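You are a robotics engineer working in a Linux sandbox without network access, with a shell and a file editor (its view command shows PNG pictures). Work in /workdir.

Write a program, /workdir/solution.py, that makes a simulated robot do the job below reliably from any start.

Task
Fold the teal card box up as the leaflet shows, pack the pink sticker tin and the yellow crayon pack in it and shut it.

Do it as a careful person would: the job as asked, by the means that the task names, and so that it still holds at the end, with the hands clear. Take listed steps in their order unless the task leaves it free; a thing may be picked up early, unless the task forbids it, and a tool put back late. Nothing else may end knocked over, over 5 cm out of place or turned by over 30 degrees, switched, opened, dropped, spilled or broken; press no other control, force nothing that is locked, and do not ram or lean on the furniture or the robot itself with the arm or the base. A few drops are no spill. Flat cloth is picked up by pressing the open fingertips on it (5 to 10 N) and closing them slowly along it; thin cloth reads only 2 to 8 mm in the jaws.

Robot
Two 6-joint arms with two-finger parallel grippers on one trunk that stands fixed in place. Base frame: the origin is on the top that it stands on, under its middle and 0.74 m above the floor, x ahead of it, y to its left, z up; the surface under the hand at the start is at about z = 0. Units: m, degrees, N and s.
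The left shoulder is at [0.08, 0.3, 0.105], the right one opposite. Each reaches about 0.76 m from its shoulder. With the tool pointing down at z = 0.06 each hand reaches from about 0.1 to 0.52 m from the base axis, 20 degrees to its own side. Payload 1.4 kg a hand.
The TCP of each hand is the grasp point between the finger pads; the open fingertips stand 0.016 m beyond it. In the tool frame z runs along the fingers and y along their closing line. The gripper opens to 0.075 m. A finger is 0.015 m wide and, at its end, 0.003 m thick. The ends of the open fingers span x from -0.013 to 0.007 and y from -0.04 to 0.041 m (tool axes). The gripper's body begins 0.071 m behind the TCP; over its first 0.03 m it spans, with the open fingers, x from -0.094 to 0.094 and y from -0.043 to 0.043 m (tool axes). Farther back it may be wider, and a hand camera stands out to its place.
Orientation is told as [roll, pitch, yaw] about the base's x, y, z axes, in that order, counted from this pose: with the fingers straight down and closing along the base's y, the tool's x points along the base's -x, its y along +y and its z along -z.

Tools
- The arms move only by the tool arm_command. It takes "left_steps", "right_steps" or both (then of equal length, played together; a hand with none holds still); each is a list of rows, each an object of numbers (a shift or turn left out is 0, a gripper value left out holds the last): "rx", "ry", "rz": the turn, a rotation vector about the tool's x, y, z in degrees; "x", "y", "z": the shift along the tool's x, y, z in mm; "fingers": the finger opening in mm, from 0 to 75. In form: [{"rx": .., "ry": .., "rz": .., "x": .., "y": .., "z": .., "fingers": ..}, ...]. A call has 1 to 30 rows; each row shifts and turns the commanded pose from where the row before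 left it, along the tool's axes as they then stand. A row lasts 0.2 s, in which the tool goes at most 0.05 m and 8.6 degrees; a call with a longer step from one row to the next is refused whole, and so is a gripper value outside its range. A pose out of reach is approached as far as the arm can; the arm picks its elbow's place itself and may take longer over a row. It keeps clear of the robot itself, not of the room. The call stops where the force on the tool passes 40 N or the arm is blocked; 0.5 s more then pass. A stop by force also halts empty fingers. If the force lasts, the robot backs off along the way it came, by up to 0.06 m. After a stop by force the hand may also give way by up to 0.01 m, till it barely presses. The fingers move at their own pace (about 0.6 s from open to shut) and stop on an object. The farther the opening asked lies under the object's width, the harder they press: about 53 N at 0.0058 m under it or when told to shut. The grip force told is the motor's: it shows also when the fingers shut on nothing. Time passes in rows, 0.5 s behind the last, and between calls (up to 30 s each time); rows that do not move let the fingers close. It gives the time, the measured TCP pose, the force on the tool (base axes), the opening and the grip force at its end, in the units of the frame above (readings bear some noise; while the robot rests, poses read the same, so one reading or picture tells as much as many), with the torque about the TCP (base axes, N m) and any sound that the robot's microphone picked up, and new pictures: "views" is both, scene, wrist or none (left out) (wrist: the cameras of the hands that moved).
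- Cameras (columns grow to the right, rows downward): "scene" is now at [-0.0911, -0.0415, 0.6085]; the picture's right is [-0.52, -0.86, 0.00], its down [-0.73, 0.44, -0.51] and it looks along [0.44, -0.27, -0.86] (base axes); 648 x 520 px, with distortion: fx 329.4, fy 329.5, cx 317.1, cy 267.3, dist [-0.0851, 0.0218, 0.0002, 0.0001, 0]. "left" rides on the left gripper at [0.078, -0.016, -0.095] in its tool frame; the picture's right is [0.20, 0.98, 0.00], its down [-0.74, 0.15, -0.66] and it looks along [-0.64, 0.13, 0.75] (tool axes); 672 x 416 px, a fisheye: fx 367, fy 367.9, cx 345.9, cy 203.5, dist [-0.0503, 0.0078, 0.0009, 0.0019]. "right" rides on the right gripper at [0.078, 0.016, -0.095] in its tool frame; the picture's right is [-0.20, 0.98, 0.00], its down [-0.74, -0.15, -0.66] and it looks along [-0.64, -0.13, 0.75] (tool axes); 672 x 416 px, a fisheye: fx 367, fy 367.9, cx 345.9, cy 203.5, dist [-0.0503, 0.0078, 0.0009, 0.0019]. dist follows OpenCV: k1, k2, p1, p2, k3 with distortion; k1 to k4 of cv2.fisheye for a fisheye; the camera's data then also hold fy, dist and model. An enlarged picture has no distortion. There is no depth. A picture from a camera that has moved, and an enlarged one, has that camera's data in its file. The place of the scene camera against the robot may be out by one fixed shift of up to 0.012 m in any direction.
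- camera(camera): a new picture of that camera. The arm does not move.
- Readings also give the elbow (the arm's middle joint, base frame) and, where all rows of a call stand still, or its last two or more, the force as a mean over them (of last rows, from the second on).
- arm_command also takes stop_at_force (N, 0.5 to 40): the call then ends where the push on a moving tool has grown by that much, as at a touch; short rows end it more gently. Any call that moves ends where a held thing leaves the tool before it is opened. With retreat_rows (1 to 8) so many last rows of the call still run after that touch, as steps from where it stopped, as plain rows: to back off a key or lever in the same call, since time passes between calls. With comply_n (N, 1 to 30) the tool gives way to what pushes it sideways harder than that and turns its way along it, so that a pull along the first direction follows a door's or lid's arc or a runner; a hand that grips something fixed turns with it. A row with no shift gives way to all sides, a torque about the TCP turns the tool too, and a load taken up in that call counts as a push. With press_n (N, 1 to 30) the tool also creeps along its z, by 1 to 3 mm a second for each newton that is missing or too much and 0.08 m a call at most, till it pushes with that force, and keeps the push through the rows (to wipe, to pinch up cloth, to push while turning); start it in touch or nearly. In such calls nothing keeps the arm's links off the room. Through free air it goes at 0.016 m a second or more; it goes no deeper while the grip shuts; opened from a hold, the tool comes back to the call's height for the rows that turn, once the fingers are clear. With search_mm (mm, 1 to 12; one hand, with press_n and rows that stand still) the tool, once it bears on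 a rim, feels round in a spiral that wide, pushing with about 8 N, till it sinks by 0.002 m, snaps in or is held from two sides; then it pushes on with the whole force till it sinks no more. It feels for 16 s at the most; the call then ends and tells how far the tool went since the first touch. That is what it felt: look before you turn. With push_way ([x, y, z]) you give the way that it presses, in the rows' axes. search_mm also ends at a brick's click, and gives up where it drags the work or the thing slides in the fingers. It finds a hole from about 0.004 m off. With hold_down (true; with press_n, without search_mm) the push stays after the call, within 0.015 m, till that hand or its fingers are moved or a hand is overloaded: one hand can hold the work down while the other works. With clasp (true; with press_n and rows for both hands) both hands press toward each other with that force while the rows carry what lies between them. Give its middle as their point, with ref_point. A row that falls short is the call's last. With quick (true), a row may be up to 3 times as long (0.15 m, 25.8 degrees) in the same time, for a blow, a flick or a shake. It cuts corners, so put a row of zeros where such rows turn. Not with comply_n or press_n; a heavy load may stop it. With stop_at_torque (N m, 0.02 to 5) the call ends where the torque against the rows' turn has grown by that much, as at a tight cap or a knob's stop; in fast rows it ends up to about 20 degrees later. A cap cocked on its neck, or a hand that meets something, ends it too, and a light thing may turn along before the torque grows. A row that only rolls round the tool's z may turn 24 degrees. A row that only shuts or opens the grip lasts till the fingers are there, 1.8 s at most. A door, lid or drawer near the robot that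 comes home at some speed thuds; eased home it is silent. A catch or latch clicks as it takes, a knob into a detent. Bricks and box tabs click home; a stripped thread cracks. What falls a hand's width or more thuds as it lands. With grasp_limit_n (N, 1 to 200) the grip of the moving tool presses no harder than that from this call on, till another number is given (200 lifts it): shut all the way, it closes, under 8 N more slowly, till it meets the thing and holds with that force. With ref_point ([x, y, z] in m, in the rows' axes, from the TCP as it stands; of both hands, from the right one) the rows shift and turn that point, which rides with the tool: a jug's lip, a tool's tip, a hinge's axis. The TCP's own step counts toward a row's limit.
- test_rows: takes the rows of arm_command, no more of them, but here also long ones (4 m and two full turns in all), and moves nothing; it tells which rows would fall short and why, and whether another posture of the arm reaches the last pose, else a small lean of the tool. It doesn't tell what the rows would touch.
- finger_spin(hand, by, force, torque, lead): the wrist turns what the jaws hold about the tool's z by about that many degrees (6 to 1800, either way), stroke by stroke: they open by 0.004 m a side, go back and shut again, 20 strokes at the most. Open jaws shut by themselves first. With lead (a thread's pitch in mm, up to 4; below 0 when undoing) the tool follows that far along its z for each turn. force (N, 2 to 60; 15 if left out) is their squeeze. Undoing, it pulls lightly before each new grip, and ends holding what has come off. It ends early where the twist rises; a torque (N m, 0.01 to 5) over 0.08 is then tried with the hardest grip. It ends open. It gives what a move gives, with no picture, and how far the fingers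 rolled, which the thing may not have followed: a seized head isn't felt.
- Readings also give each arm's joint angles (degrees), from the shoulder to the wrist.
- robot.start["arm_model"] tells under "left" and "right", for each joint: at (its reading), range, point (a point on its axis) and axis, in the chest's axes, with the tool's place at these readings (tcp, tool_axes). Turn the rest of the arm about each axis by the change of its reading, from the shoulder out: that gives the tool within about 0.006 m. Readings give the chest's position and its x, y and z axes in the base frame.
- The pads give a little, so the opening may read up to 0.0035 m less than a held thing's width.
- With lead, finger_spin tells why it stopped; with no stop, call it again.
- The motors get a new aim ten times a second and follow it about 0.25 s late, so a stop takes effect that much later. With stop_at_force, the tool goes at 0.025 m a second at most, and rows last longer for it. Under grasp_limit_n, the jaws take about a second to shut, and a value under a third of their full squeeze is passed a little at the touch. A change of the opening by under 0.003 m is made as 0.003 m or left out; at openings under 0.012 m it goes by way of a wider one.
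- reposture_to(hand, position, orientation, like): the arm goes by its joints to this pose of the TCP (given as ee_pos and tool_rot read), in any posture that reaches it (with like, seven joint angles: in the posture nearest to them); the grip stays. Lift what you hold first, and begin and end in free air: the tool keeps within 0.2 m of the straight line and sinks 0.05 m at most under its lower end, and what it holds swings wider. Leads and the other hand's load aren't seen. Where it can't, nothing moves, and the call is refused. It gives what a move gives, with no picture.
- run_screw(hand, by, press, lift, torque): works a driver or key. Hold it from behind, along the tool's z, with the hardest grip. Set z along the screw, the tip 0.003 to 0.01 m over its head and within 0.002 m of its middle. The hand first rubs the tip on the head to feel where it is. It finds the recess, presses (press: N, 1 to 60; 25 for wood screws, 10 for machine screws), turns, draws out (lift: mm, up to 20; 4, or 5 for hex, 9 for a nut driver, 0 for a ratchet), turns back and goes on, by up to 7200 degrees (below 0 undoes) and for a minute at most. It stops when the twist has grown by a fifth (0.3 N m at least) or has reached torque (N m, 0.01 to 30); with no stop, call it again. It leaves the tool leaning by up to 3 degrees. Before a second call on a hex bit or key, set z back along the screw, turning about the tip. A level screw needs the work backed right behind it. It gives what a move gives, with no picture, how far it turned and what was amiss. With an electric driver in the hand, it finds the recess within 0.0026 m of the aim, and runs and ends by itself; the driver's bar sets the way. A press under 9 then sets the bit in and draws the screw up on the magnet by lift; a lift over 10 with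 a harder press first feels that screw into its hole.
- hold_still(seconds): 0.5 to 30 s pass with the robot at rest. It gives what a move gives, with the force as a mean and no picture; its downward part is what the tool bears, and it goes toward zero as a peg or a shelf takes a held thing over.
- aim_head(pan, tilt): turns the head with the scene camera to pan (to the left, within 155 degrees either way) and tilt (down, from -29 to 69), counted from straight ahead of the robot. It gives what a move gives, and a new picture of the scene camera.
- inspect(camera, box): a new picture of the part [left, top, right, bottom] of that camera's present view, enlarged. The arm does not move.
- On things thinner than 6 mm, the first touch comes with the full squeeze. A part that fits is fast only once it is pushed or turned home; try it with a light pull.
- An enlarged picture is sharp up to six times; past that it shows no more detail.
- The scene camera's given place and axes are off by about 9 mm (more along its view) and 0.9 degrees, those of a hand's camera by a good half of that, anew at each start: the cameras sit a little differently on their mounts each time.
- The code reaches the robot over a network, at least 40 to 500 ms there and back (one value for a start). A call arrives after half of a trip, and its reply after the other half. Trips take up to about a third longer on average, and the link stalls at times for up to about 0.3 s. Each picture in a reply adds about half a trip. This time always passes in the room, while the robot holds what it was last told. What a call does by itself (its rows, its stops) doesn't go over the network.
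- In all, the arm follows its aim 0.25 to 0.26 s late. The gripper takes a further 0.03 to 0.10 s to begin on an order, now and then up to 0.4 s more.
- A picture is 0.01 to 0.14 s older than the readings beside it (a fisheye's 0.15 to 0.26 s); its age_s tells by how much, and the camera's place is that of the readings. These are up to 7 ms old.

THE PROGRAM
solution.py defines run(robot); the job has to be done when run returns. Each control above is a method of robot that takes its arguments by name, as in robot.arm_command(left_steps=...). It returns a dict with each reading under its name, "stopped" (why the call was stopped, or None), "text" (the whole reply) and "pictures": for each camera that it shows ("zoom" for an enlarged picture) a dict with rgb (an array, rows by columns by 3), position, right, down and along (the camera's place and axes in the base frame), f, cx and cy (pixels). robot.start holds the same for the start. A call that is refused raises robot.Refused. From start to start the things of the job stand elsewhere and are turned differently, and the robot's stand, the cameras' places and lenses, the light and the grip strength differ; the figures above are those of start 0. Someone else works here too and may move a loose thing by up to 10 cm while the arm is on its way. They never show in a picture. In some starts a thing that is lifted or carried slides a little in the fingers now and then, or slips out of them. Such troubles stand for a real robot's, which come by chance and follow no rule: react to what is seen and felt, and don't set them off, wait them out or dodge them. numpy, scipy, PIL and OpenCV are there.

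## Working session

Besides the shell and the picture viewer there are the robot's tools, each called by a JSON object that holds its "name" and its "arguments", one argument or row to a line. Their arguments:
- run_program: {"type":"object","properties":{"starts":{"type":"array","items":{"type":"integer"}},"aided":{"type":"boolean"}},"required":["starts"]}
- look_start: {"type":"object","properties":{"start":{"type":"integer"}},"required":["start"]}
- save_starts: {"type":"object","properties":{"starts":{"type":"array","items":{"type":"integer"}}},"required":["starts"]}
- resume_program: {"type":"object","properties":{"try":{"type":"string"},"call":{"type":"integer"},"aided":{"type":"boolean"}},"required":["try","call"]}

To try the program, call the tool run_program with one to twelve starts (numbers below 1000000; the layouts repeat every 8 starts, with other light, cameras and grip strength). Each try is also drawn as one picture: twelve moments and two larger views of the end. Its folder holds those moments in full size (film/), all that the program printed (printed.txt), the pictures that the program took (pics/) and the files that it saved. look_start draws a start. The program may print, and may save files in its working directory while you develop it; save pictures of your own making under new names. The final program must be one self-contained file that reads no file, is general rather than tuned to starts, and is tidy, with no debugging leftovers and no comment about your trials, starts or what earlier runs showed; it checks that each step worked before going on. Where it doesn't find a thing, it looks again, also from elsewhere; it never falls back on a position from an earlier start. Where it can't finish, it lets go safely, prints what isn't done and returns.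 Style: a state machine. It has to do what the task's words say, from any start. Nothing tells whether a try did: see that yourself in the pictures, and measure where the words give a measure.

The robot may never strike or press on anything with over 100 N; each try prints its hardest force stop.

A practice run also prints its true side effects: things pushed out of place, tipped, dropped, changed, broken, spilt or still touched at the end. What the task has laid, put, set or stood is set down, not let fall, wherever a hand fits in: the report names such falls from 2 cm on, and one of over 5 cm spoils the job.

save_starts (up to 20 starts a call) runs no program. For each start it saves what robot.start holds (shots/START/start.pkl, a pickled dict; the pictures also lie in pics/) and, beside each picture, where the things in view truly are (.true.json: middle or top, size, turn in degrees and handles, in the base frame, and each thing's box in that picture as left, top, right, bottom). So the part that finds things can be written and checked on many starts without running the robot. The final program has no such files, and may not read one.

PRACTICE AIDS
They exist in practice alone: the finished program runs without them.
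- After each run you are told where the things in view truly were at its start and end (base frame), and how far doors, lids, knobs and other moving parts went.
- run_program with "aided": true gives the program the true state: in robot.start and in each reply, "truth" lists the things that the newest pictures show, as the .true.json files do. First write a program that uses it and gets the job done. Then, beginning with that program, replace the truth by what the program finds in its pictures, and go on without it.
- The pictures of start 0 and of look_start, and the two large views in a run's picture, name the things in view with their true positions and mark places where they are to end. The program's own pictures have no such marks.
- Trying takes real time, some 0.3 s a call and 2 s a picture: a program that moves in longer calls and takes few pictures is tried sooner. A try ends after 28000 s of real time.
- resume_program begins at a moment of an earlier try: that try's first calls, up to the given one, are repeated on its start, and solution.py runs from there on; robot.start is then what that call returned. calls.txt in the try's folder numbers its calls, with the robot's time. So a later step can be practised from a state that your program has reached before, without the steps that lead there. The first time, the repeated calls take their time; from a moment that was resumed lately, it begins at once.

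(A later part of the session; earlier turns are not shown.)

```bash
cd /workdir; sed -n 150,238p runs/101_start135/out.txt | cut -c1-190; sed -n 425,438p src/c_sight.py; grep -n "^def follow" -A42 src/c_sight.py
```

```text
   look 483 0.94 at [ 294. -226.   36.] err [-11.2  -1.2  -0.5]  | ls=80 lfe=82 | STATE 423 22m
MOVE [141.1 -88.2  55.3] 4.5
-- Carry lid 20.0 right  call 423
   gripped r tip [97.7  0.5 32.6] lag [ 0.8  0.5 -0.4] F [ 0.1 -0.4  0.1] gap 2.5 box 294 -226 36 0 
   look 425 0.95 at [154. -91.  56.] err [-10.1  -0.   -0.5]  |  | STATE 434 23m
-- FoldOver inner wall 11.6 right (-20, -30, 0, -1) [20. 20.] call 434
   hold l tip [21.  19.8  4.1] lag [ 0.9 -0.3  0. ] F [ 0.6  4.9 18.6] gap 0.0 box 154 -91 56 0 
   landed r tip [-19.4  35.3  17.9] lag [ 0.6  0.8 -0.5] F [-0.8  0.9  0.3] gap 36.4 box 154 -91 56 0 
   error -2.0 -2.0
   hooked r tip [-20.6  28.8  23.8] lag [-0.6  3.7 -2.5] F [ 1.2  0.2 -0.5] gap 36.7 box 154 -91 56 0 iw=24
   over 180 r tip [-22.1 -98.8 113. ] lag [-2.1  1.6 -0.5] F [-3.1  2.5  2.9] gap 36.4 box 154 -91 56 0 lfe=86 fw=74 wt=10 iw=46
   look 429 0.97 at [155. -92.  56.] err [-10.6   0.9  -0.4] lfe-3 fw-3 iw-4 | fw=34 | STATE 452 24m
-- Straighten right side 20.0 left  call 452
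   gripped l tip [96.2  0.1 33.1] lag [0.6 0.3 0. ] F [1.1 1.4 1.1] gap 2.5 box 156 -91 56 0 
   upright l tip [90.7 -0.2 34. ] lag [-1.4  0.1  0.6] F [0.5 2.2 0.2] gap 2.5 box 153 -94 55 0 rs=92 rfe=88
   look 418 0.97 at [153. -94.  55.] err [-10.5   0.4  -0.5] rfe-3 lfe-3 fw-3 iw-5 | rs=89 | STATE 461 24m
MOVE [153.1 -64.8  50.5] 14.1
-- Carry lid 20.0 left  call 461
   gripped l tip [91.6 -0.3 33.4] lag [ 0.7  0.3 -0.1] F [-0.3  0.1  1.2] gap 2.5 box 153 -93 55 0 
   look 418 0.94 at [164. -65.  51.] err [-10.    0.8  -0.3] lfe-3 wt+3 iw-5 |  | STATE 471 24m
-- Straighten left side 19.2 right  call 471
   gripped r tip [-98.4  -0.4  31.8] lag [-0.3 -0.6 -1.3] F [1.3 1.4 1.5] gap 2.5 box 165 -64 51 0 
   upright r tip [-94.8  -0.2  33.1] lag [ 1.5 -0.4 -0.3] F [-2.5 -0.5 -0.3] gap 2.5 box 169 -60 51 0 lfe=88 ls=92
   look 474 0.94 at [169. -60.  51.] err [-9.6  1.2 -0.4] rfe-3 fw-4 wt+3 iw-4 | ls=87 | STATE 481 25m
MOVE [ 177.8 -142.1   86.1] 3.4
-- Carry lid 20.0 left  call 481
   gripped l tip [91.6  0.9 34.7] lag [-0.2  0.9  1.2] F [-0.4  1.5 -0.3] gap 2.5 box 169 -60 51 0 
   look 385 0.95 at [ 189. -143.   86.] err [-10.8  -0.1  -0.4] rfe-3 lfe-3 wt+3 iw-7 |  | STATE 491 25m
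-- RollInnerWall inner wall 9.4 right (-45, -24, 1) [90.4 20. ] [ 75. -76.] call 491
   hold l tip [90.6 20.3 35.5] lag [ 1.1  0.8 -0. ] F [-1.3  1.2 12.4] gap 2.2 box 189 -142 86 0 rs=92 rfe=88
   down r tip [-42.8 -66.7  26.9] lag [1.9 1.1 4.4] F [-3.2 -0.5 18.5] gap 31.6 box 189 -143 86 0 lfe=90 ls=85 fw=90 wt=31 iw=117 rs=92 rfe=90
   squeezed r tip [-43.3 -78.4  22.8] lag [ 1.3 -0.3  0.2] F [-0.2  3.4  5.8] gap 9.0 box 189 -143 86 0 lfe=90 fw=90 wt=54 iw=124 rs=92 rfe=90
   pressed l tip [ 73.7 -75.2  59.7] lag [-1.  0. -0.] F [ 5.6  3.4 20.6] gap 0.0 box 190 -143 86 1 lfe=90 fw=90 wt=59 iw=120 rs=92 rfe=90
   pressed l tip [ 73.6 -75.2  61.3] lag [-1.1  0.1 -0. ] F [2.8 1.3 8.3] gap 0.0 box 190 -143 86 1 lfe=90 fw=90 wt=59 iw=120 rs=92 rfe=90
   gap 3.0 r tip [-43.5 -77.7  22. ] lag [ 0.9 -1.  -0.6] F [-1.4  0.2  1.7] gap 9.5 box 190 -144 86 0 lfe=90 fw=90 wt=60 iw=119 rs=92 rfe=90
   pressed l tip [ 74.6 -76.5  51.3] lag [-1.2 -1.3 -0. ] F [ 9.3  5.1 30.4] gap 0.0 box 190 -144 86 3 lfe=90 fw=90 wt=70 iw=110 bw=-2 rs=92 rfe=90
   sunk l tip [ 76.4 -74.7  50.9] lag [-1.6 -1.9  1.5] F [ 8.5  6.8 33.2] gap 0.0 box 191 -145 85 3 lfe=90 fw=90 wt=70 iw=110 bw=-2 rs=92 rfe=90
   sunk r tip [-43.  -79.1  19.8] lag [-0.8 -2.8  2.3] F [-1.1 -0.4  7.1] gap 10.1 box 191 -145 85 3 lfe=90 fw=90 wt=71 iw=109 bw=-2 rs=91 rfe=90
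SOUND heard click, click
   pressed l tip [ 74.2 -74.8  58.9] lag [-7.  -3.6 -0.1] F [2.4 1.8 7.6] gap 0.0 box 191 -147 84 0 lfe=90 ls=89 fw=90 wt=83 iw=98 rs=91 rfe=90
stopped in row 3 (right hand): the held thing left the tool; the commanded pose is now the measured one
   gap 49.9 r tip [-41.  -79.   21.4] lag [0. 0. 0.] F [ 0.2 -2.2  0.6] gap 8.7 box 191 -147 84 0 lfe=90 ls=89 fw=90 wt=82 iw=98 rs=91 rfe=90
   pressed l tip [ 76.  -73.5  49.8] lag [-5.3 -2.3 -0.1] F [ 8.7  6.1 30. ] gap 0.0 box 191 -147 84 0 lfe=90 ls=89 fw=90 wt=83 iw=98 rs=91 rfe=90
   sunk l tip [ 76.  -73.6  49.3] lag [-5.3 -2.4  1.4] F [10.2  7.3 32. ] gap 0.0 box 191 -147 84 0 lfe=90 ls=89 fw=90 wt=83 iw=98 rs=91 rfe=90
   sunk r tip [-41.8 -77.8  20.3] lag [-0.7  0.1  3.9] F [-0.4  0.7 16.3] gap 8.7 box 192 -147 84 1 lfe=90 ls=89 fw=90 wt=83 iw=97 rs=91 rfe=90
   look 276 0.93 at [ 193. -147.   83.] err [-11.   -1.3  -0.8] lbe+3 wt-6 iw-6 | rfe=90 lfe=90 fw=90 wt=88 iw=92 l=-3 | STATE 532 28m
MOVE None 4.9
-- RollInnerWall inner wall 4.9 right (-45, -24, 1) [90.4 20. ] [ 75. -76.] call 532
   hold l tip [92.1 20.4 35.5] lag [-0.1 -0.5 -0. ] F [-0.   0.3 12.9] gap 2.2 box 193 -149 83 0 
stopped in row 18 (right hand): the held thing left the tool; the commanded pose is now the measured one
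   down r tip [-41.5 -71.4  23.8] lag [ 0.6 -2.4  1.3] F [ 0.8 -2.4  1. ] gap 30.5 box 192 -149 82 0 
   squeezed r tip [-41.5 -81.8  22.5] lag [ 0.5 -2.6 -0.1] F [ 2.4 -0.4 -0.1] gap 8.7 box 192 -149 82 0 
   pressed l tip [ 78.3 -74.5  57.5] lag [-1.2  0.7 -0. ] F [ 5.6  4.1 19.6] gap 0.0 box 192 -150 82 0 
   pressed l tip [ 77.8 -74.6  59.9] lag [-1.7  0.6 -0. ] F [4.1 2.5 4.5] gap 0.0 box 192 -150 82 0 
   gap 3.7 r tip [-41.1 -79.6  22.6] lag [ 0.  -1.6  0. ] F [-0.5 -0.7 -0.2] gap 14.0 box 193 -150 82 0 
   pressed l tip [ 79.8 -73.4  50.1] lag [-0.6  0.6 -0. ] F [ 8.5  5.7 27.9] gap 0.0 box 193 -151 82 1 bw=-2
   sunk l tip [ 79.1 -73.5  49.3] lag [-1.3  0.5  1.7] F [ 9.3  7.6 35. ] gap 0.0 box 193 -151 82 2 wt=90 iw=90 bw=-2
   sunk r tip [-40.7 -81.2  19.9] lag [-1.  -3.1  2.4] F [-3.7 -1.2  9.9] gap 9.8 box 193 -151 82 2 wt=94 iw=86 bw=-2
   pressed l tip [ 78.1 -75.3  59.1] lag [-4.9 -2.2 -0.1] F [2.  1.2 6.8] gap 0.0 box 193 -153 81 1 wt=95 iw=86
stopped in row 3 (right hand): the held thing left the tool; the commanded pose is now the measured one
   gap 50.0 r tip [-36.7 -81.6  22.7] lag [0. 0. 0.] F [ 0.3  0.1 -1.7] gap 8.7 box 194 -153 81 0 wt=94 iw=87
   pressed l tip [ 80.6 -70.8  49.3] lag [-4.3 -0.1 -0.1] F [ 7.8  6.4 30. ] gap 0.0 box 194 -154 81 1 wt=94 iw=86
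   sunk l tip [ 80.9 -71.6  48.7] lag [-4.  -0.9  1.4] F [ 8.8  6.5 32.6] gap 0.0 box 194 -154 81 1 wt=94 iw=86
   sunk r tip [-35.8 -81.2  21.4] lag [-0.4  0.4  3.7] F [-2.9 -1.  18. ] gap 8.7 box 194 -154 81 1 wt=95 iw=86
   pressed l tip [ 78.7 -73.6  58.8] lag [-6.1 -2.8 -0.1] F [0.4 1.2 9.3] gap 0.0 box 194 -154 81 0 wt=94 iw=86
   gap 2.9 r tip [-35.4 -81.7  22.6] lag [-0.  -0.2 -0.1] F [-0.5  1.  -0.1] gap 9.8 box 194 -154 81 0 wt=93 iw=87
   pressed l tip [ 80.3 -72.   49.1] lag [-6.8 -4.2 -0.1] F [ 8.   6.9 28.7] gap 0.0 box 196 -156 81 1 wt=95 iw=86 bw=-2
   sunk l tip [ 79.9 -71.9  48.6] lag [-7.2 -4.2  1.9] F [ 9.   8.2 33. ] gap 0.0 box 196 -156 81 1 wt=95 iw=86 bw=-2
stopped in row 2 (right hand): the held thing left the tool; the commanded pose is now the measured one
   sunk r tip [-33.8 -81.4  18.3] lag [0. 0. 0.] F [-1.4 -0.5  0.6] gap 9.8 box 198 -157 80 1 wt=95 iw=86
   pressed l tip [ 78.6 -72.4  59.2] lag [-11.7  -8.   -0.2] F [0.9 0.1 8.8] gap 0.0 box 198 -159 80 1 wt=95 iw=86
stopped in row 3 (right hand): the held thing left the tool; the commanded pose is now the measured one
   gap 50.2 r tip [-33.4 -80.8  22.4] lag [0. 0. 0.] F [-0.3 -0.7  0.9] gap 8.7 box 199 -158 80 0 wt=93 iw=87
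   pressed l tip [ 78.  -71.3  50.2] lag [-10.9  -7.3  -0.2] F [ 9.8  7.9 29.1] gap 0.0 box 199 -158 80 0 wt=94 iw=87
   sunk l tip [ 78.4 -71.3  49. ] lag [-10.6  -7.4   1.1] F [11.1  9.1 30.3] gap 0.0 box 199 -158 80 0 wt=94 iw=87
   sunk r tip [-34.3 -80.5  21.3] lag [-0.9  0.4  3.9] F [-3.4 -0.2 19.5] gap 8.7 box 199 -158 80 0 wt=94 iw=86
   pressed l tip [ 77.3 -72.3  59.2] lag [-12.8  -8.8  -0.2] F [3.1 1.8 4. ] gap 0.0 box 199 -159 80 0 wt=94 iw=87
   gap 10.3 r tip [-32.3 -81.5  22.8] lag [-0.2 -0.7  0.4] F [-1.3  0.7 -0.1] gap 9.5 box 199 -159 80 0 wt=93 iw=88
   pressed l tip [ 78.4 -72.4  49.6] lag [-13.1  -9.6  -0.2] F [ 9.5  7.3 28.9] gap 0.0 box 199 -160 80 1 wt=94 iw=86
   sunk l tip [ 79.5 -70.9  48.5] lag [-13.   -9.6   1.2] F [10.1  7.4 32. ] gap 0.0 box 200 -161 80 1 wt=95 iw=86 bw=-2
   sunk r tip [-31.5 -81.2  20.8] lag [-1.8 -1.5  3.4] F [-4.2 -1.6 13.5] gap 9.8 box 200 -161 80 1 wt=95 iw=86 bw=-2
   pressed l tip [ 77.  -73.   58.6] lag [-15.3 -11.5  -0.2] F [2.4 1.9 6.4] gap 0.0 box 200 -161 79 0 wt=95 iw=86
   gap 4.9 r tip [-30.  -80.9  22.6] lag [-0.3 -1.2  0.2] F [-0.9  0.   0.8] gap 9.8 box 200 -161 79 0 wt=95 iw=86
   pressed l tip [ 77.3 -72.6  49.5] lag [-15.1 -11.3  -0.2] F [ 9.6  7.5 28.8] gap 0.0 box 200 -161 79 1 wt=95 iw=86 bw=-2
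   sunk l tip [ 78.6 -72.2  48.2] lag [-15.1 -11.5   1. ] F [12.3  8.8 32.2] gap 0.0 box 200 -162 79 2 wt=95 iw=86 bw=-2
   sunk r tip [-29.3 -81.7  20.5] lag [-1.  -2.1  3.1] F [-2.4 -1.4  8.8] gap 10.1 box 200 -162 79 1 wt=95 iw=86 bw=-2
   unsure 321 0.84
   look 321 0.84 at [ 202. -160.   78.] err [-11.7  -1.9  -0.6] rfe-18 lfe-8 lbe+3 wt-53 iw-26 | wt=93 iw=86 l=0 | STATE 603 31m
MOVE None -4.9
CLEARLY = 3.0


def on_table(table, points):
    """How far within the table's edges the points lie."""
    return (TABLE - np.abs(carry(inverse(table), points)[..., :2])).min(-1)


def find_item(view, name, table):
    """The place of the item, by its colour and outline, and by how many mm the outline misses; None if it is not in view."""
    red, green, blue = np.moveaxis(view.colours / (view.colours.sum(-1, keepdims=True) + 30), -1, 0)
    if name.startswith("pink"):
        own, coloured_from = (red + blue - 2 * green > 0.05) & (red > green), 12.0
    else:
362:def follow(view, box, moved, loose, place=0, camera=(0, 0), reaches=NEAR):
363-    """Fit the box to a picture; the moved creases are sought anew, and so are the loose ones that don't agree with it."""
364-    fit = Fit(view, box, place, camera, reaches=reaches)
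365-    given, doubted = view.pose, set(moved)
366-    for _ in range(2):
367-        box, view.pose = fit.box, fit.pose
368-        for name in loose:
369-            count, share = Rim(view, box, among=[name]).share(within=3.5)
370-            if name != "wall top" and (name in moved or count > 5 and share < 0.6):
371-                box = scan_fold(view, box, name, 0.03 if name in doubted else 0.07)
372-                doubted |= set(shapes_of(name)[0])
373-        moved, spreads = (), dict.fromkeys(raised(box), 2.0) | dict.fromkeys(doubted, 8.0)
374-        fit = Fit(view, box, place, camera, {name: spreads[name] for name in loose if name in spreads}, (7, 5, 4, 3))
375-    view.pose = given
376-    return fit
377-
378-
379-SHEET = shift(0, -96, 0) @ spin("x", -26)
380-SHEET_CORNERS = carry(SHEET, [(u, 0, w) for u in (-215, 215) for w in (0, 300)])
381-SHEET_RIM = carry(SHEET, [(u, 0, w) for u in range(-180, 181, 30) for w in (10, 130, 260)])
382-DRAWINGS = [(u, w) for u in (-147, -50, 48, 151) for w in (142, 230)] + [(u + aside, 52) for u in (-100, 101) for aside in (-22, 22)]
383-MARGINS = ([(u, w) for u in (-200, -98, 0, 100, 202) for w in (120, 185, 280)] + [(u, 52) for u in (-185, -25, 0, 35, 170)]
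384-           + [(u, w) for u in (-147, -50, 48, 151) for w in (98, 187)])
385-LOW_DRAWINGS = ([(-151, 59), (-111, 91), (-48, 67), (-49, 45), (-86, 17), (-150, 43)], [(64, 16), (138, 16), (138, 84), (64, 84)])
386-
387-
388-def find_leaflet(view, box):
389-    """The leaflet's place, by its drawings, or None."""
390-    evidence = view.evidence(view.teal > table_tint(view, box) + 0.13, view.covered(np.vstack(list(box.corners().values()))))
391-    spots = [(u, w + up) for u, w in DRAWINGS for up in (-12, 12)] + MARGINS
392-    weights = np.repeat([1.0, -0.7], [2 * len(DRAWINGS), len(MARGINS)])
393-    place, score = best_place(evidence, carry(SHEET, np.insert(spots, 1, 0, 1)), weights, (480, 0, -90), (200, 450, 60), (18, 18, 6))
394-    if score < 0.4:
395-        return None
396-    rim, outward = map(np.vstack, zip(*(along_outline(np.array(drawing, float), 8) for drawing in LOW_DRAWINGS)))
397-    spots, weights = np.vstack([spots, rim - 3 * outward, rim + 3 * outward]), np.r_[weights, np.repeat([0.5, -0.5], len(rim))]
398-    return best_place(evidence, carry(SHEET, np.insert(spots, 1, 0, 1)), weights, unplanar(place), (18, 18, 6), (3, 3, 1))[0]
399-
400-
401-def table_tint(view, box):
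402-    """The teal score of the table top beside the box."""
403-    pixels = view.pixels(carry(box.place, [(u, v, 0) for u in (-165, 165) for v in range(-200, 340, 10)]))
404-    tints = view.sample(view.teal, pixels)[~view.sample(view.blind, pixels, True)]
```

```bash
cd /workdir; grep -n -- "^--\|HITCH\|MOVE\|SLIDE\|look\|register\|closer\|unsure\|SOUND" runs/101_start108/out.txt | cut -c1-170 | awk '/RollInner/{f=1} f' | head -48; for d in runs/09[5-9]_* runs/101_*; do [ -f $d/out.txt ] && echo -n "${d##*/}:$(grep -c '^-- RollInner' $d/out.txt)/$(grep SOUND $d/out.txt | grep -o click | wc -l) "; done
```

```text
137:-- RollInnerWall inner wall 5.6 right (-45, -24, 1) [90.4 20. ] [ 75. -76.] call 374
145:SOUND heard click, click
155:   unsure 402 0.5
156:   unsure 414 0.52
157:   unsure 414 0.52
158:   unsure 414 0.52
159:   unsure 414 0.52
160:   unsure 414 0.52
161:   look 414 0.52 at [302. -56.  37.] err [ 20.7 -10.   -4. ] lbe+11 fw+6 iw+3 bw-5 l-4 rlw+116 lf+92 | lfe=90 fw=90 wt=92 iw=87 bw=-6 l=3 | STATE 433 25m
162:HITCH roll_inner_wall the box is not made out
163:   unsure 419 0.49
164:   unsure 436 0.5
165:   unsure 401 0.55
166:   unsure 401 0.55
167:   unsure 401 0.55
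168:   unsure 401 0.55
169:   look 401 0.55 at [303. -57.  37.] err [ 21.2 -10.9  -4.1] lbe+12 fw+6 iw+3 bw-5 l-4 rlw+121 lf+95 |  | STATE 454 27m
170:HITCH recover the box is not made out
171:   unsure 425 0.48
172:   unsure 427 0.51
173:   unsure 427 0.51
174:   unsure 427 0.51
175:   unsure 427 0.51
176:   unsure 427 0.51
177:   look 427 0.51 at [304. -59.  37.] err [21.2 -9.7 -3.9] lbe+13 fw+5 iw+3 bw-4 l-3 rlw+116 lf+95 |  | STATE 475 28m
178:HITCH recover the box is not made out
179:   unsure 269 0.54
180:   unsure 269 0.54
181:   unsure 269 0.54
182:   unsure 269 0.54
183:   unsure 269 0.54
184:   unsure 269 0.54
185:   look 269 0.54 at [305. -60.  37.] err [ 19.5 -10.8  -3.8] ls-19 rbe-24 lbe+19 fw+5 iw+3 bw+75 l+3 lf+113 |  | STATE 496 30m
186:HITCH recover the box is not made out
187:   unsure 419 0.49
188:   unsure 419 0.49
189:   unsure 419 0.49
190:   unsure 419 0.49
191:   unsure 419 0.49
192:   unsure 419 0.49
193:   look 419 0.49 at [306. -61.  37.] err [13.8 -3.7 -1.6] ls-16 rbe+31 lfe-9 lbe-88 fw-4 iw+3 bw+23 l-10 lf-5 |  | STATE 517 32m
194:HITCH recover the box is not made out
195:   unsure 309 0.55
196:   unsure 309 0.55
197:   unsure 309 0.55
198:   look 454 0.90 at [308. -64.  37.] err [11.1 -2.1 -0.7] lbe+5 bw+6 l-3 |  | STATE 526 32m
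199:-- LiftEdge right lid wing 19.5 left (-5, 0, 1) call 526
202:   look 444 0.91 at [308. -63.  38.] err [11.2 -2.9 -0.9] lbe+4 bw+5 l-4 | rlw=6 | STATE 538 33m
095_start56:1/2 095_start57:1/2 095_start58:1/2 095_start59:1/2 095_start60:1/2 095_start61:1/2 095_start62:1/2 095_start63:1/0 095_start65:1/2 095_start67:1/2 095_start71:1/2 095_start79:1/2 096_start65:0/0 097_start65:0/0 098_start56:0/0 099_start64:1/2 099_start66:1/2 099_start68:1/2 099_start69:1/2 099_start70:1/2 099_start72:1/2 099_start73:1/2 099_start74:0/0 099_start75:1/2 099_start76:1/2 099_start77:1/2 099_start87:1/2 101_start104:1/2 101_start105:1/2 101_start106:1/2 101_start107:1/2 101_start108:1/2 101_start109:1/2 101_start110:1/2 101_start111:1/2 101_start114:1/2 101_start119:1/2 101_start127:1/2 101_start135:11/2 
```

```bash
cd /workdir; grep -n -- "^--\|HITCH\|MOVE\|SLIDE\|look\|STOPPED\|LEAF" runs/101_start111/out.txt | cut -c1-150 | awk -F'|' '{print $1, $3}' | sed -E 's/ +/ /g; s/err \[[^]]*\]//' | tail -100
```

```text
192:MOVE None 5.8 
193:-- LiftEdge left lid wing 19.0 right (30, 0, -1) call 513 
196: look 437 0.97 at [ 426. -365. 32.]  wt-3 iw+4 STATE 526 30m
197:MOVE None 6.0 
198:-- FoldOver left lid wing 6.0 right (18, -30, -25, -1) [ 35. 260.] call 526 
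208: look 495 0.96 at [ 427. -365. 32.]  wt-3 iw+4 STATE 548 31m
209:-- LiftEdge lid flap 18.8 right (-30, 0, 1) call 548 
212: look 490 0.96 at [ 423. -370. 31.]  wt-3 iw+4 STATE 560 31m
213:-- LiftEdge lid flap 15.0 right (-30, 0, 1) call 560 
216: look 467 0.95 at [ 421. -372. 31.]  wt-3 iw+4 STATE 573 31m
217:-- FoldOver lid flap 18.0 left (0, -30, 0, 1) [ 0. 190.] call 573 
224: look 460 0.94 at [ 421. -372. 31.]  wt-3 iw+4 STATE 591 32m
225:MOVE [ 434.2 -390.2 37.6] -8.1 
226:MOVE [ 298.3 -222.3 72.2] -8.0 
227:-- Carry lid 20.0 right call 591 
230: look 371 0.92 at [ 446. -388. 38.]  wt-3 iw+4 STATE 601 33m
231:MOVE [ 244. -295.7 15.5] -8.3 
232:MOVE [ 325.8 -345. 28.3] -7.2 
233:-- Carry lid 17.5 right call 601 
235: look 467 0.94 at [ 256. -294. 16.]  wt-3 iw+4 STATE 611 33m
236:MOVE [ 367.7 -388.9 36.7] -5.2 
237:MOVE [ 405.8 -391. 29.9] -5.2 
238:-- Carry lid 17.4 right call 611 
240: look 409 0.88 at [ 379. -387. 37.]  wt-3 iw+4 STATE 621 34m
241:MOVE [184. -85.7 15.5] -6.7 
242:MOVE [ 302.6 -216.7 73.3] -5.3 
243:-- Carry lid 9.2 right call 621 
245: look 473 0.93 at [ 206. -108. 18.]  wt-3 iw+4 lf-4 STATE 632 35m
246:MOVE [193.2 -78.5 20.7] -0.3 
247:-- Carry lid 17.8 right call 632 
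249: look 495 0.92 at [ 215. -103. 22.]  wt-3 iw+4 lf-3 STATE 643 36m
250:MOVE [171.8 -88.2 14. ] -1.2 
251:-- Carry lid 17.5 right call 643 
253: look 485 0.91 at [ 187. -114. 17.]  wt-3 iw+4 lf-4 STATE 653 36m
254:MOVE [172.5 -83. 16.2] -2.0 
259:SLIDE yellow crayon pack [ 446. -680.5 57.6] [ 30. 180. 0.] 42.1 0.9 
260:-- Slide yellow crayon pack 12.1 right call 662 
262: look 483 0.91 at [ 188. -115. 17.]  wt-3 iw+3 lf-4 STATE 672 38m
263:MOVE [213.4 -84.9 26.9] -0.9 
267:-- LiftLid lid -12.0 None (1, 85, 40, 0, 1) call 677 
268:HITCH raise_back_wall no hand can reach 
269: look 486 0.90 at [ 188. -115. 17.]  wt-3 iw+3 lf-4 STATE 678 38m
270:MOVE [203.4 -75.3 27.5] 1.3 
271:-- Carry lid 20.0 right call 678 
274: look 480 0.93 at [226. -97. 27.]  wt-3 iw+3 lf-4 STATE 688 38m
275:MOVE None -4.4 
276:MOVE [221.8 -86.6 29.6] -2.0 
277:-- LiftLid lid -3.9 left (1, 70, 0, 8, -1) [-55. 0.] call 688 
283: look 495 0.94 at [227. -96. 25.]  wt+5 iw-4 STATE 706 40m
284:MOVE [186.2 -79. 17.6] -3.5 
285:MOVE [215.5 -76.9 28.6] -1.9 
286:-- Carry lid 20.0 right call 706 
288: look 492 0.93 at [198. -78. 19.]  wt+5 iw-4 lf-4 STATE 717 40m
289:MOVE None 0.7 
290:-- LiftLid lid 1.2 left (1, 70, 0, 8, -1) [-55. 0.] call 717 
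296: look 490 0.94 at [200. -74. 17.]  wt+7 iw-6 STATE 736 42m
297:MOVE [209. -92.6 12.1] -2.9 
298:-- Carry lid 20.0 right call 736 
300: look 491 0.95 at [219. -91. 13.]  wt+7 iw-6 STATE 748 42m
301:MOVE [188.1 -66.9 21.4] -3.3 
302:MOVE [199.5 -69.2 25.7] -3.7 
303:-- Carry lid 17.9 left call 748 
305: look 486 0.94 at [199. -67. 22.]  wt+7 iw-6 STATE 758 43m
306:-- LiftLid lid 3.1 left (1, 70, 0, 16, -1) [-55. 30.] call 758 
313: look 484 0.94 at [199. -65. 20.]  wt+7 iw-6 lf-3 STATE 776 44m
314:MOVE [ 369.7 -380.6 25.1] -7.6 
315:MOVE [222. -78.5 28.9] -6.4 
316:-- Carry lid 18.4 right call 776 
318: look 506 0.92 at [ 382. -377. 25.]  wt+7 iw-6 STATE 787 45m
319:MOVE [ 289.7 -200.6 75.1] -5.9 
320:MOVE [ 289.8 -200.5 74.6] -7.0 
321:-- Carry lid 19.8 right call 787 
324: look 382 0.92 at [ 301. -196. 74.]  bw-3 l+5 llw+3 lf-3 STATE 800 46m
325:-- LiftLid lid 4.8 left (1, 70, 10, 16, -1) [-55. -0.] call 800 
331: look 337 0.89 at [ 312. -201. 70.]  wt+7 iw-7 STATE 819 47m
332:MOVE None -1.0 
333:-- LiftLid lid 4.9 left (1, 85, 0, 16, -1) [-55. 30.] call 819 
339: look 324 0.92 at [ 311. -210. 65.]  wt+7 iw-7 STATE 838 48m
340:MOVE None -1.2 
341:-- LiftLid lid 1.2 left (1, 70, 0, 16, -1) [-55. -0.] call 838 
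347: look 351 0.90 at [ 310. -222. 61.]  wt+8 iw-7 STATE 857 50m
348:MOVE [ 292.8 -213.5 65.8] -6.9 
349:MOVE [ 263.7 -322.3 35.1] -7.7 
350:-- Carry lid 20.0 right call 857 
352: look 335 0.91 at [ 302. -213. 65.]  wt+8 iw-7 STATE 867 51m
353:MOVE None -0.3 
354:-- LiftLid lid -0.3 left (1, 85, 0, 16, -1) [-55. 0.] call 867 
360: look 344 0.91 at [ 309. -217. 62.]  wt+8 iw-7 bw-3 STATE 885 52m
361:MOVE [ 342.4 -281.1 36.1] -2.5 
362:-- Carry lid 20.0 right call 885 
364: look 480 0.92 at [ 356. -279. 37.]  wt+8 iw-7 lf-5 STATE 895 53m
365:MOVE [188.5 -45.8 24.6] -3.7 
366:MOVE [190.1 -45.8 24.1] -3.7 
367:-- Carry lid 18.0 right call 895 
369: look 462 0.96 at [200. -50. 25.]  wt+8 iw-7 STATE 906 53m
370:MOVE [179.5 -44.6 19.8] -2.9 
371:-- Carry lid 17.8 right call 906 
373: look 481 0.93 at [189. -44. 21.]  wt+8 iw-7 lf-3 STATE 916 54m
374:-- LiftLid lid 0.2 left (1, 85, 0, 8, -1) [-55. -0.] call 916 
380:HITCH raise_back_wall dev time limit 
```

```bash
cd /workdir; sed -n '277,283p;290,296p;306,313p;325,347p;354,360p;374,380p' runs/101_start111/out.txt | cut -c1-200; echo; grep -h -A6 "^-- LiftLid" runs/101_start119/out.txt runs/101_start127/out.txt runs/101_start104/out.txt| cut -c1-200; for d in runs/099_* runs/101_*; do echo -n "${d##*start}:$(grep -c '^-- LiftLid' $d/out.txt)/$(grep -c '^-- PushLid' $d/out.txt)/$(grep -c '^-- TuckFlap' $d/out.txt) "; done
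```

```text
-- LiftLid lid -3.9 left (1, 70, 0, 8, -1) [-55.   0.] call 688
   hold r tip [-58.7   0.2   3.8] lag [-3.6  0.3  0.2] F [-0.9 -6.7 19.8] gap 0.0 box 226 -97 27 0 
   gripped l tip [ 87.6 208.5  28.9] lag [-0.9 -0.5 -0.1] F [-0.1  0.7  0.1] gap 2.6 box 226 -97 27 0 rlw=89
   up l tip [ 70.6 144.7 124.3] lag [15.  24.3  1.3] F [ 1.7  7.4 -4.8] gap 4.6 box 242 -107 16 12 wt=85 rlw=76 iw=94 rbe=77 bw=18 rs=88 l=37 lf=46
   bent l tip [ 84.9 145.4  90.7] lag [13.3 13.2  0.3] F [ 3.4  2.9 -2.4] gap 3.1 box 233 -101 22 1 wt=85 rlw=86 iw=94 rbe=78 bw=19 rs=89 l=34 lf=46
   back l tip [ 84.5 165.3  85.2] lag [ 1.8  6.5 -2.8] F [ 2.5 -2.5 -1.2] gap 3.1 box 227 -96 25 2 wt=85 iw=94 rbe=79 bw=18 rs=89 l=16 lf=46
   look 495 0.94 at [227. -96.  25.] err [-9.3 -1.1 -0.7] wt+5 iw-4 | rbe=79 wt=85 iw=94 l=9 lf=45 | STATE 706 40m
-- LiftLid lid 1.2 left (1, 70, 0, 8, -1) [-55.   0.] call 717
   hold r tip [-58.8  -2.    2.7] lag [-3.7 -2.1  0.1] F [-1.8 -7.2 23.7] gap 0.0 box 198 -78 19 0 
   gripped l tip [ 85.7 196.9  46.8] lag [-1.6 -0.6  0.5] F [-0.4  0.4  0.2] gap 2.9 box 198 -77 19 0 rlw=89
   up l tip [ 81.6 123.7 118.1] lag [12.6 10.9  0. ] F [ 3.2  0.9 -1.3] gap 3.4 box 206 -80 13 1 wt=83 rlw=85 iw=96 rbe=86 bw=49
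   bent l tip [ 84.  134.1  91.1] lag [13.8  5.6  0.8] F [3.8 0.6 4.2] gap 3.4 box 205 -79 14 0 wt=83 rlw=86 iw=96 rbe=86 bw=21 l=43
   back l tip [ 83.7 156.5  87.9] lag [ 2.8  1.5 -0.2] F [ 1.4 -1.6  1.4] gap 3.6 box 200 -73 17 0 wt=83 rlw=94 iw=96 rbe=86 bw=23 l=20
   look 490 0.94 at [200. -74.  17.] err [-9.1 -0.6 -0.8] wt+7 iw-6 | rbe=86 bw=14 | STATE 736 42m
-- LiftLid lid 3.1 left (1, 70, 0, 16, -1) [-55.  30.] call 758
   hold r tip [-57.2  29.6   3.3] lag [-2.1 -0.4  0.1] F [-1.6 -6.8 18.9] gap 0.0 box 199 -67 22 0 
   register left 189 0.79 [ 0.6 -2.6  2.6]
   gripped l tip [ 87.6 182.7  69.5] lag [-0.1  0.6  0.5] F [-0.8 -0.2  0.4] gap 2.6 box 199 -65 22 0 rlw=89
   up l tip [ 88.7 122.8 121.6] lag [ 7.2 20.5  3.5] F [ 1.1  5.4 -2. ] gap 4.6 box 199 -65 20 0 rlw=78 bw=66 l=-16
   bent l tip [ 88.3 145.5  97.5] lag [ 7.4 25.6  6.9] F [4.3 3.8 6.5] gap 5.3 box 199 -65 20 0 rlw=78 rbe=88 bw=30 l=22
   back l tip [ 84.3 166.8  86.2] lag [ 1.1  9.3 -1.9] F [1.4 1.5 3. ] gap 3.6 box 199 -65 20 0 rbe=88 bw=28 l=3
   look 484 0.94 at [199. -65.  20.] err [-8.9 -1.1 -1.1] wt+7 iw-6 lf-3 | bw=20 l=-2 | STATE 776 44m
-- LiftLid lid 4.8 left (1, 70, 10, 16, -1) [-55.  -0.] call 800
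   hold r tip [-56.1   0.4   4.7] lag [-0.8 -0.6  0. ] F [-0.9  2.2 20.2] gap 0.0 box 302 -196 74 0 
   gripped l tip [ 87.5 177.1  83.9] lag [-0.7 -0.5  0.7] F [ 0.9 -0.1 -0.6] gap 2.4 box 302 -196 74 0 rlw=90
   up l tip [ 85.3 116.7 120.8] lag [ 9.6 -1.1 -2.2] F [ 1.2 -0.5  0.5] gap 5.5 box 315 -202 68 0 rlw=80 bw=72 l=-19
   bent l tip [ 86.2 150.2  90.7] lag [13.2  6.1 -0.1] F [ 2.2 -2.2  4.6] gap 4.8 box 315 -202 68 0 rlw=80 bw=27 l=28
   back l tip [ 83.4 172.   87.3] lag [ 3.7 -5.3 -0.2] F [ 4.5  2.3 -2.7] gap 4.1 box 313 -202 70 0 bw=32 l=-3
   look 337 0.89 at [ 312. -201.   70.] err [-10.2  -2.3  -1. ] wt+7 iw-7 |  | STATE 819 47m
MOVE None -1.0
-- LiftLid lid 4.9 left (1, 85, 0, 16, -1) [-55.  30.] call 819
   hold r tip [-55.4  28.6   5. ] lag [-0.4 -1.4  0. ] F [ 1.8 -3.5 19.9] gap 0.0 box 312 -201 70 0 
   gripped l tip [ 87.4 193.1  86. ] lag [-1.1 -3.   0.6] F [-0.8 -0.4  0.3] gap 2.6 box 312 -201 70 0 rlw=90
   up l tip [ 91.5 123.3 134.2] lag [10.9 10.7 -3.8] F [-1.5 -3.3 -2.8] gap 3.6 box 316 -211 63 0 rlw=77 bw=71 l=-20
   bent l tip [ 90.5 155.5 106.8] lag [13.3 15.   1.7] F [3.2 4.8 3.7] gap 3.6 box 316 -211 63 0 rlw=76 bw=32 l=20
   back l tip [ 83.5 179.6  97.9] lag [ 0.4  2.6 -0.7] F [-2.5 -1.4  1. ] gap 3.6 box 311 -210 65 0 bw=32
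   look 324 0.92 at [ 311. -210.   65.] err [-10.7  -1.9  -0.2] wt+7 iw-7 |  | STATE 838 48m
MOVE None -1.2
-- LiftLid lid 1.2 left (1, 70, 0, 16, -1) [-55.  -0.] call 838
   hold r tip [-57.    0.7   4.9] lag [-2.   0.7  0.1] F [ 5.1 -2.  19.4] gap 0.0 box 311 -210 65 0 
   gripped l tip [ 87.7 182.3  78.4] lag [-0.8 -1.2  0.9] F [-1.5 -2.2  1.8] gap 2.4 box 311 -210 65 0 rlw=89
   up l tip [ 90.7 125.6 121.4] lag [10.8 11.8 -2.2] F [ 2.4  5.9 -6.1] gap 2.9 box 317 -223 57 1 rlw=75 bw=69 l=-25
   bent l tip [ 90.5 156.8  91.2] lag [14.5 15.   0.6] F [ 0.6 -1.4  4.8] gap 2.6 box 317 -223 57 0 rlw=76 bw=29 l=16
   back l tip [ 88.6 171.5  87.2] lag [-2.9  4.2 -0.8] F [-2.6 -1.9  0.9] gap 3.4 box 309 -224 61 0 bw=34 l=-9
   look 351 0.90 at [ 310. -222.   61.] err [-11.2  -2.6  -0.8] wt+8 iw-7 | l=-5 | STATE 857 50m
-- LiftLid lid -0.3 left (1, 85, 0, 16, -1) [-55.   0.] call 867
   hold r tip [-55.4   0.7   5.2] lag [-0.  -0.2  0. ] F [ 0.   0.4 18.8] gap 0.0 box 303 -213 65 0 l=-3
   gripped l tip [ 86.9 191.   91.5] lag [-1.1 -1.   1.5] F [-0.6 -1.2  0.1] gap 2.4 box 303 -213 65 0 rlw=89 l=-2
   up l tip [ 83.3 115.  135.4] lag [ 8.3  0.7 -2.3] F [ 6.2  9.9 -3. ] gap 7.0 box 313 -217 60 0 rlw=83 bw=72 l=-18
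   bent l tip [ 85.3 147.5 105.2] lag [12.1  7.1  0.1] F [ 0.8 -3.3  4.8] gap 6.2 box 312 -217 60 0 rlw=82 bw=26 l=31
   back l tip [ 82.4 176.4 100.4] lag [ 0.8 -3.6  1.8] F [-1.5 -3.1  0.7] gap 4.3 box 309 -218 62 0 rlw=95 bw=32
   look 344 0.91 at [ 309. -217.   62.] err [-11.1  -2.7  -0.6] wt+8 iw-7 bw-3 | bw=27 l=-0 | STATE 885 52m
-- LiftLid lid 0.2 left (1, 85, 0, 8, -1) [-55.  -0.] call 916
   hold r tip [-56.3  -0.4   3.6] lag [-1.3 -0.3  0. ] F [-1.5 -7.4 19.2] gap 0.0 box 189 -44 21 0 
   gripped l tip [ 84.4 195.4  83.6] lag [-0.3 -3.   1.5] F [ 1.  -1.3  1. ] gap 2.6 box 189 -43 20 0 rlw=90
   up l tip [ 87.9 108.4 138.2] lag [ 5.5 10.1  0.9] F [-0.7  6.2 -5.7] gap 3.4 box 190 -43 19 0 rlw=86 bw=74 l=-14
   bent l tip [ 87.  141.2 110.1] lag [ 5.5 16.   5.3] F [2.2 0.4 5.2] gap 3.4 box 190 -43 19 0 rlw=86 bw=30 l=32
   back l tip [ 83.2 171.3  98.6] lag [1.4 2.8 0. ] F [1.9 0.4 2.3] gap 3.4 box 190 -42 19 0 bw=28 l=9
HITCH raise_back_wall dev time limit

-- LiftLid lid 3.9 left (1, 70, 0, 16, -1) [-55.  -0.] call 601
   hold r tip [-55.5  -0.7   4. ] lag [-1.3  0.1  0.1] F [-2.2 -5.9 21.3] gap 0.0 box 259 -89 36 0 
   gripped l tip [ 88.3 210.3  27.7] lag [-0.2  0.7  0.2] F [-1.4 -0.6  1.2] gap 2.6 box 259 -89 36 0 rlw=89
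   up l tip [ 88.4 120.8 122. ] lag [13.4 18.6 -1.3] F [ 1.3  7.9 -4.2] gap 4.0 box 265 -91 32 0 rlw=80 bw=66 l=-13
   bent l tip [ 87.5 150.5  92. ] lag [14.7 20.9  1.4] F [6.  0.3 5.3] gap 4.0 box 265 -91 32 0 rlw=80 bw=25 l=28
   back l tip [ 86.6 169.5  85.5] lag [ 3.1  9.6 -2.5] F [ 2.6 -1.9 -0.3] gap 3.3 box 262 -89 35 0 rlw=95 bw=28 l=3
   look 486 0.95 at [262. -88.  35.] err [-8.6 -2.6 -1.1] wt-3 iw+4 | bw=21 l=5 rlw=94 | STATE 619 34m
--
-- LiftLid lid 2.8 left (1, 85, 0, 8, -1) [-55.   0.] call 629
   hold r tip [-56.5   0.1   4.1] lag [-1.5  0.1  0. ] F [-1.5 -4.4 19.5] gap 0.0 box 235 -72 34 0 
   gripped l tip [ 88.  197.8  77.8] lag [ 0.   0.6 -1.6] F [ 1.2  0.7 -0.1] gap 2.6 box 235 -71 34 0 rlw=91
   up l tip [ 90.5 112.9 134.4] lag [ 6.5 12.2 -1.3] F [ 0.4  5.2 -5.8] gap 3.0 box 236 -71 33 0 rlw=87 bw=68 l=-4
   bent l tip [ 89.4 140.6 107.7] lag [ 5.9 16.6  2.9] F [1.4 1.3 4.2] gap 3.3 box 236 -71 33 0 rlw=86 bw=28 l=36
   back l tip [ 88.4 169.8  97.7] lag [ 0.2  4.4 -0.9] F [ 2.4 -1.1  1.8] gap 3.3 box 235 -70 34 0 bw=27 l=14
   look 489 0.93 at [235. -70.  34.] err [-8.1 -2.1 -0.6] wt-3 iw+4 | bw=25 l=13 | STATE 647 35m
--
-- LiftLid lid 1.4 left (1, 70, 0, 8, -1) [-55.  -0.] call 573
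   hold r tip [-55.9  -1.2   3.1] lag [-0.9 -1.2  0.1] F [-1.4 -5.4 18.8] gap 0.0 box 220 -99 24 0 
   register left 230 0.79 [ 0.2 -1.   1.3]
   gripped l tip [ 87.2 210.9  28.1] lag [-1.3  1.1  0.6] F [-0.4  0.5 -0.1] gap 2.8 box 220 -99 24 0 rlw=89
   up l tip [ 86.9 107.6 124. ] lag [ 6.5 10.7  1.1] F [ 0.4  6.2 -1.4] gap 3.2 box 224 -100 22 0 rlw=85 bw=66 l=-4 lf=46
   bent l tip [ 86.3 136.2  93.6] lag [ 7.2 12.8  3.3] F [ 2.2 -1.2  4.8] gap 3.2 box 224 -99 22 0 rlw=86 bw=24 l=39 lf=46
   back l tip [ 85.  161.6  87.8] lag [ 0.8  3.7 -0.2] F [ 2.8 -1.1  2.3] gap 3.2 box 222 -98 23 0 bw=24 l=16 lf=46
--
-- LiftLid lid 14.0 left (-1, 85, 10, 8, -1) [-0.  0.] call 553
   hold r tip [-0.3 -0.7  3.5] lag [-0.3 -0.7 -0. ] F [ 4.4 -3.  19.5] gap 0.0 box 256 -22 -26 0 
   gripped l tip [-89.5 225.7  26.8] lag [-1.   0.9 -0.7] F [-1.1 -0.3 -0.8] gap 2.4 box 256 -22 -26 0 llw=91
   up l tip [-88.7 109.5 138.5] lag [-8.5 10.8  1. ] F [-0.9  5.3 -7.3] gap 2.7 box 253 -19 -24 0 l=-9 bw=73 llw=84
   bent l tip [-90.1 140.7 109.4] lag [-10.8  15.1   4.4] F [-0.1  1.4  5.7] gap 2.7 box 253 -19 -24 0 l=37 bw=28 llw=84
   back l tip [-88.9 172.1  98.4] lag [-4.8  4.1  0.3] F [-2.9  0.8 -1. ] gap 3.0 box 254 -19 -25 0 l=13 bw=28
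   look 446 0.96 at [254. -19. -25.] err [1.7 4.2 1.4] iw+3 | bw=26 l=13 | STATE 572 34m
64:1/1/1 66:3/1/1 68:3/1/0 69:1/1/1 70:1/1/1 72:1/1/1 73:1/1/1 74:0/0/0 75:2/1/1 76:1/1/1 77:1/1/2 87:1/1/1 104:1/1/1 105:1/1/1 106:1/1/1 107:1/1/1 108:5/1/1 109:1/1/1 110:1/1/1 111:9/0/0 114:1/1/1 119:2/1/1 127:1/1/1 135:0/0/0 
```

```bash
cd /workdir; sed -n '137,155p' runs/101_start108/out.txt | cut -c1-200; grep -n "^def seek_box" -B22 -A22 src/c_sight.py; ls runs/101_start108/pics | sed -n '60,100p' | tr '\n' ' '
```

```text
-- RollInnerWall inner wall 5.6 right (-45, -24, 1) [90.4 20. ] [ 75. -76.] call 374
   hold l tip [88.6 19.8 34.8] lag [-1.1  0.8  0. ] F [-1.1 -0.2 14. ] gap 2.0 box 278 -62 46 0 rs=92
   down r tip [-40.  -70.7  27. ] lag [ 5.7 -2.3  4.4] F [ 2.  -1.4  3.4] gap 30.4 box 278 -62 45 0 rs=91 iw=64 fw=89 wt=88 lfe=91
   squeezed r tip [-40.4 -77.   26.8] lag [5.3 1.6 4.2] F [-2.3 -1.3  4.5] gap 15.8 box 278 -62 45 0 rs=91 iw=92 fw=90 wt=77 lfe=90
   pressed l tip [ 73.4 -76.9  64.8] lag [-1.9  0.2  0.3] F [ 3.2  3.  20. ] gap 0.0 box 277 -61 45 1 rs=90 iw=108 fw=90 wt=72 lfe=90
   pressed l tip [ 74.  -77.2  67.2] lag [-1.3 -0.   0.1] F [1.5 4.5 5.2] gap 0.0 box 277 -61 45 1 rs=90 iw=108 fw=90 wt=72 lfe=90
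stopped in row 3 (right hand): the held thing left the tool; the commanded pose is now the measured one
   gap 26.7 r tip [-44.3 -81.2  23.9] lag [0. 0. 0.] F [-1.1  0.2  0.7] gap 8.6 box 277 -61 45 0 rs=90 iw=110 fw=90 wt=70 lfe=90
SOUND heard click, click
   pressed l tip [ 72.5 -77.   55. ] lag [-3.4 -1.8  0.5] F [ 3.9  7.5 27.9] gap 0.0 box 278 -61 44 3 bw=-4 l=-2 iw=92 fw=90 wt=88 lfe=90
   sunk l tip [ 72.7 -77.1  54.2] lag [-3.9 -2.6  2.1] F [ 5.5  9.4 30.2] gap 0.0 box 278 -62 44 4 bw=-4 l=-2 iw=91 fw=90 wt=89 lfe=90
   sunk r tip [-42.7 -82.6  20.7] lag [-1.  -1.4  1.8] F [-1.8 -1.7  7.8] gap 10.3 box 278 -62 43 3 bw=-4 l=-2 iw=90 fw=90 wt=90 lfe=90
   pressed l tip [ 75.  -75.6  64.7] lag [-4.  -3.8  0.4] F [1.  4.1 6.9] gap 0.0 box 278 -64 43 0 iw=90 fw=90 wt=91 lfe=90
stopped in row 3 (right hand): the held thing left the tool; the commanded pose is now the measured one
   gap 58.6 r tip [-41.8 -81.4  23. ] lag [0. 0. 0.] F [-0.4 -0.3 -0.5] gap 8.6 box 278 -64 43 0 iw=90 fw=90 wt=91 lfe=90
   pressed l tip [ 72.4 -74.   54.4] lag [-5.5 -2.3  0.5] F [ 5.1  6.  28.8] gap 0.0 box 279 -64 43 1 iw=89 fw=90 wt=91 lfe=90
   sunk l tip [ 72.5 -73.8  53.8] lag [-5.9 -2.6  2.5] F [ 5.2  8.8 30.9] gap 0.0 box 279 -64 43 1 iw=89 fw=90 wt=92 lfe=90
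   sunk r tip [-43.1 -80.8  22.2] lag [-0.8  0.   4.2] F [-1.6 -1.8 14.5] gap 8.6 box 279 -64 43 1 iw=89 fw=90 wt=92 lfe=90
   unsure 402 0.5
293-    beside = beside[(beside[:, 2] < 5) & (Room(home.blocks(flat_too=True), None).distance(beside) > 6) & (Room(home.blocks(), None).distance(beside) > 40)]
294-    evidence = view.evidence(cv2.morphologyEx((view.teal > 0.2).astype(np.uint8), cv2.MORPH_CLOSE, disc(5)) > 0)
295-    weights = np.r_[np.ones(len(card)), -np.ones(len(beside))]
296-    return box.changed(best_place(evidence, np.vstack([card, beside]), weights, unplanar(box.place), reach, (15, 15, 6))[0])
297-
298-
299-def places_near(view, box):
300-    """The box where it is thought to be, and at the likeliest places that it may have been moved to."""
301-    return [box] + [place_box(view, box.changed(box.place @ spin("z", turn)), (135, 135, 12)) for turn in (-30, 0, 30)]
302-
303-
304-def places_anywhere(view, box):
305-    """The box at the likeliest places on all of the table that the arms reach."""
306-    return [place_box(view, box.changed(planar(255, 0, yaw)), (180, 450, 18)) for yaw in range(0, 360, 30)]
307-
308-
309-def find_blank(view):
310-    """The flat blank, wherever it lies, and the camera's pose that goes with it."""
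311-    return max((Fit(view, place_box(view, Box(planar(220, 0, yaw)), (150, 330, 18)), 30, (1.0, 12)) for yaw in range(0, 360, 30)),
312-               key=Fit.merit)
313-
314-
315:def seek_box(view, box, variants, places):
316-    """The box in whichever of these shapes, and at whichever of the places found for it, fits the picture best."""
317-    return max((Fit(view, seed, 15, folds=dict.fromkeys(folds, 10.0)) for folds in variants for seed in places(view, box.changed(folds=folds))),
318-               key=Fit.merit).box
319-
320-
321-def family(name):
322-    """A panel and those that hang on it."""
323-    return [name] + [member for child in NAMES if PANELS[child][0] == name for member in family(child)]
324-
325-
326-def bent(name, angle):
327-    """Creases' angles that turn a panel so far; the narrow wall top takes its part of the inner wall's turn."""
328-    if name != "inner wall":
329-        return {name: angle}
330-    top = np.interp(angle, [0, 30, 107, 180], [0, 3, 35, 90])
331-    return {"wall top": top, name: angle - top}
332-
333-
334-def shapes_of(name):
335-    """The ways that a crease may stand. The front wall is seen too little to be sought without what hangs on it."""
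336-    if name == "front wall":
337-        return [{name: wall} | bent("inner wall", inner) for wall in np.arange(-2, 96, 4.0) for inner in np.arange(0, 184, 7.5)]
083_scene.png 084_scene.json 084_scene.png 086_right.json 086_right.png 095_zoom.json 095_zoom.png 096_scene.json 096_scene.png 097_scene.json 097_scene.png 099_left.json 099_left.png 111_zoom.json 111_zoom.png 113_left.json 113_left.png 124_zoom.json 124_zoom.png 128_right.json 128_right.png 131_left.json 131_left.png 149_zoom.json 149_zoom.png 152_left.json 152_left.png 161_zoom.json 161_zoom.png 164_left.json 164_left.png 175_zoom.json 175_zoom.png 177_left.json 177_left.png 188_zoom.json 188_zoom.png 192_left.json 192_left.png 195_right.json 195_right.png 
```

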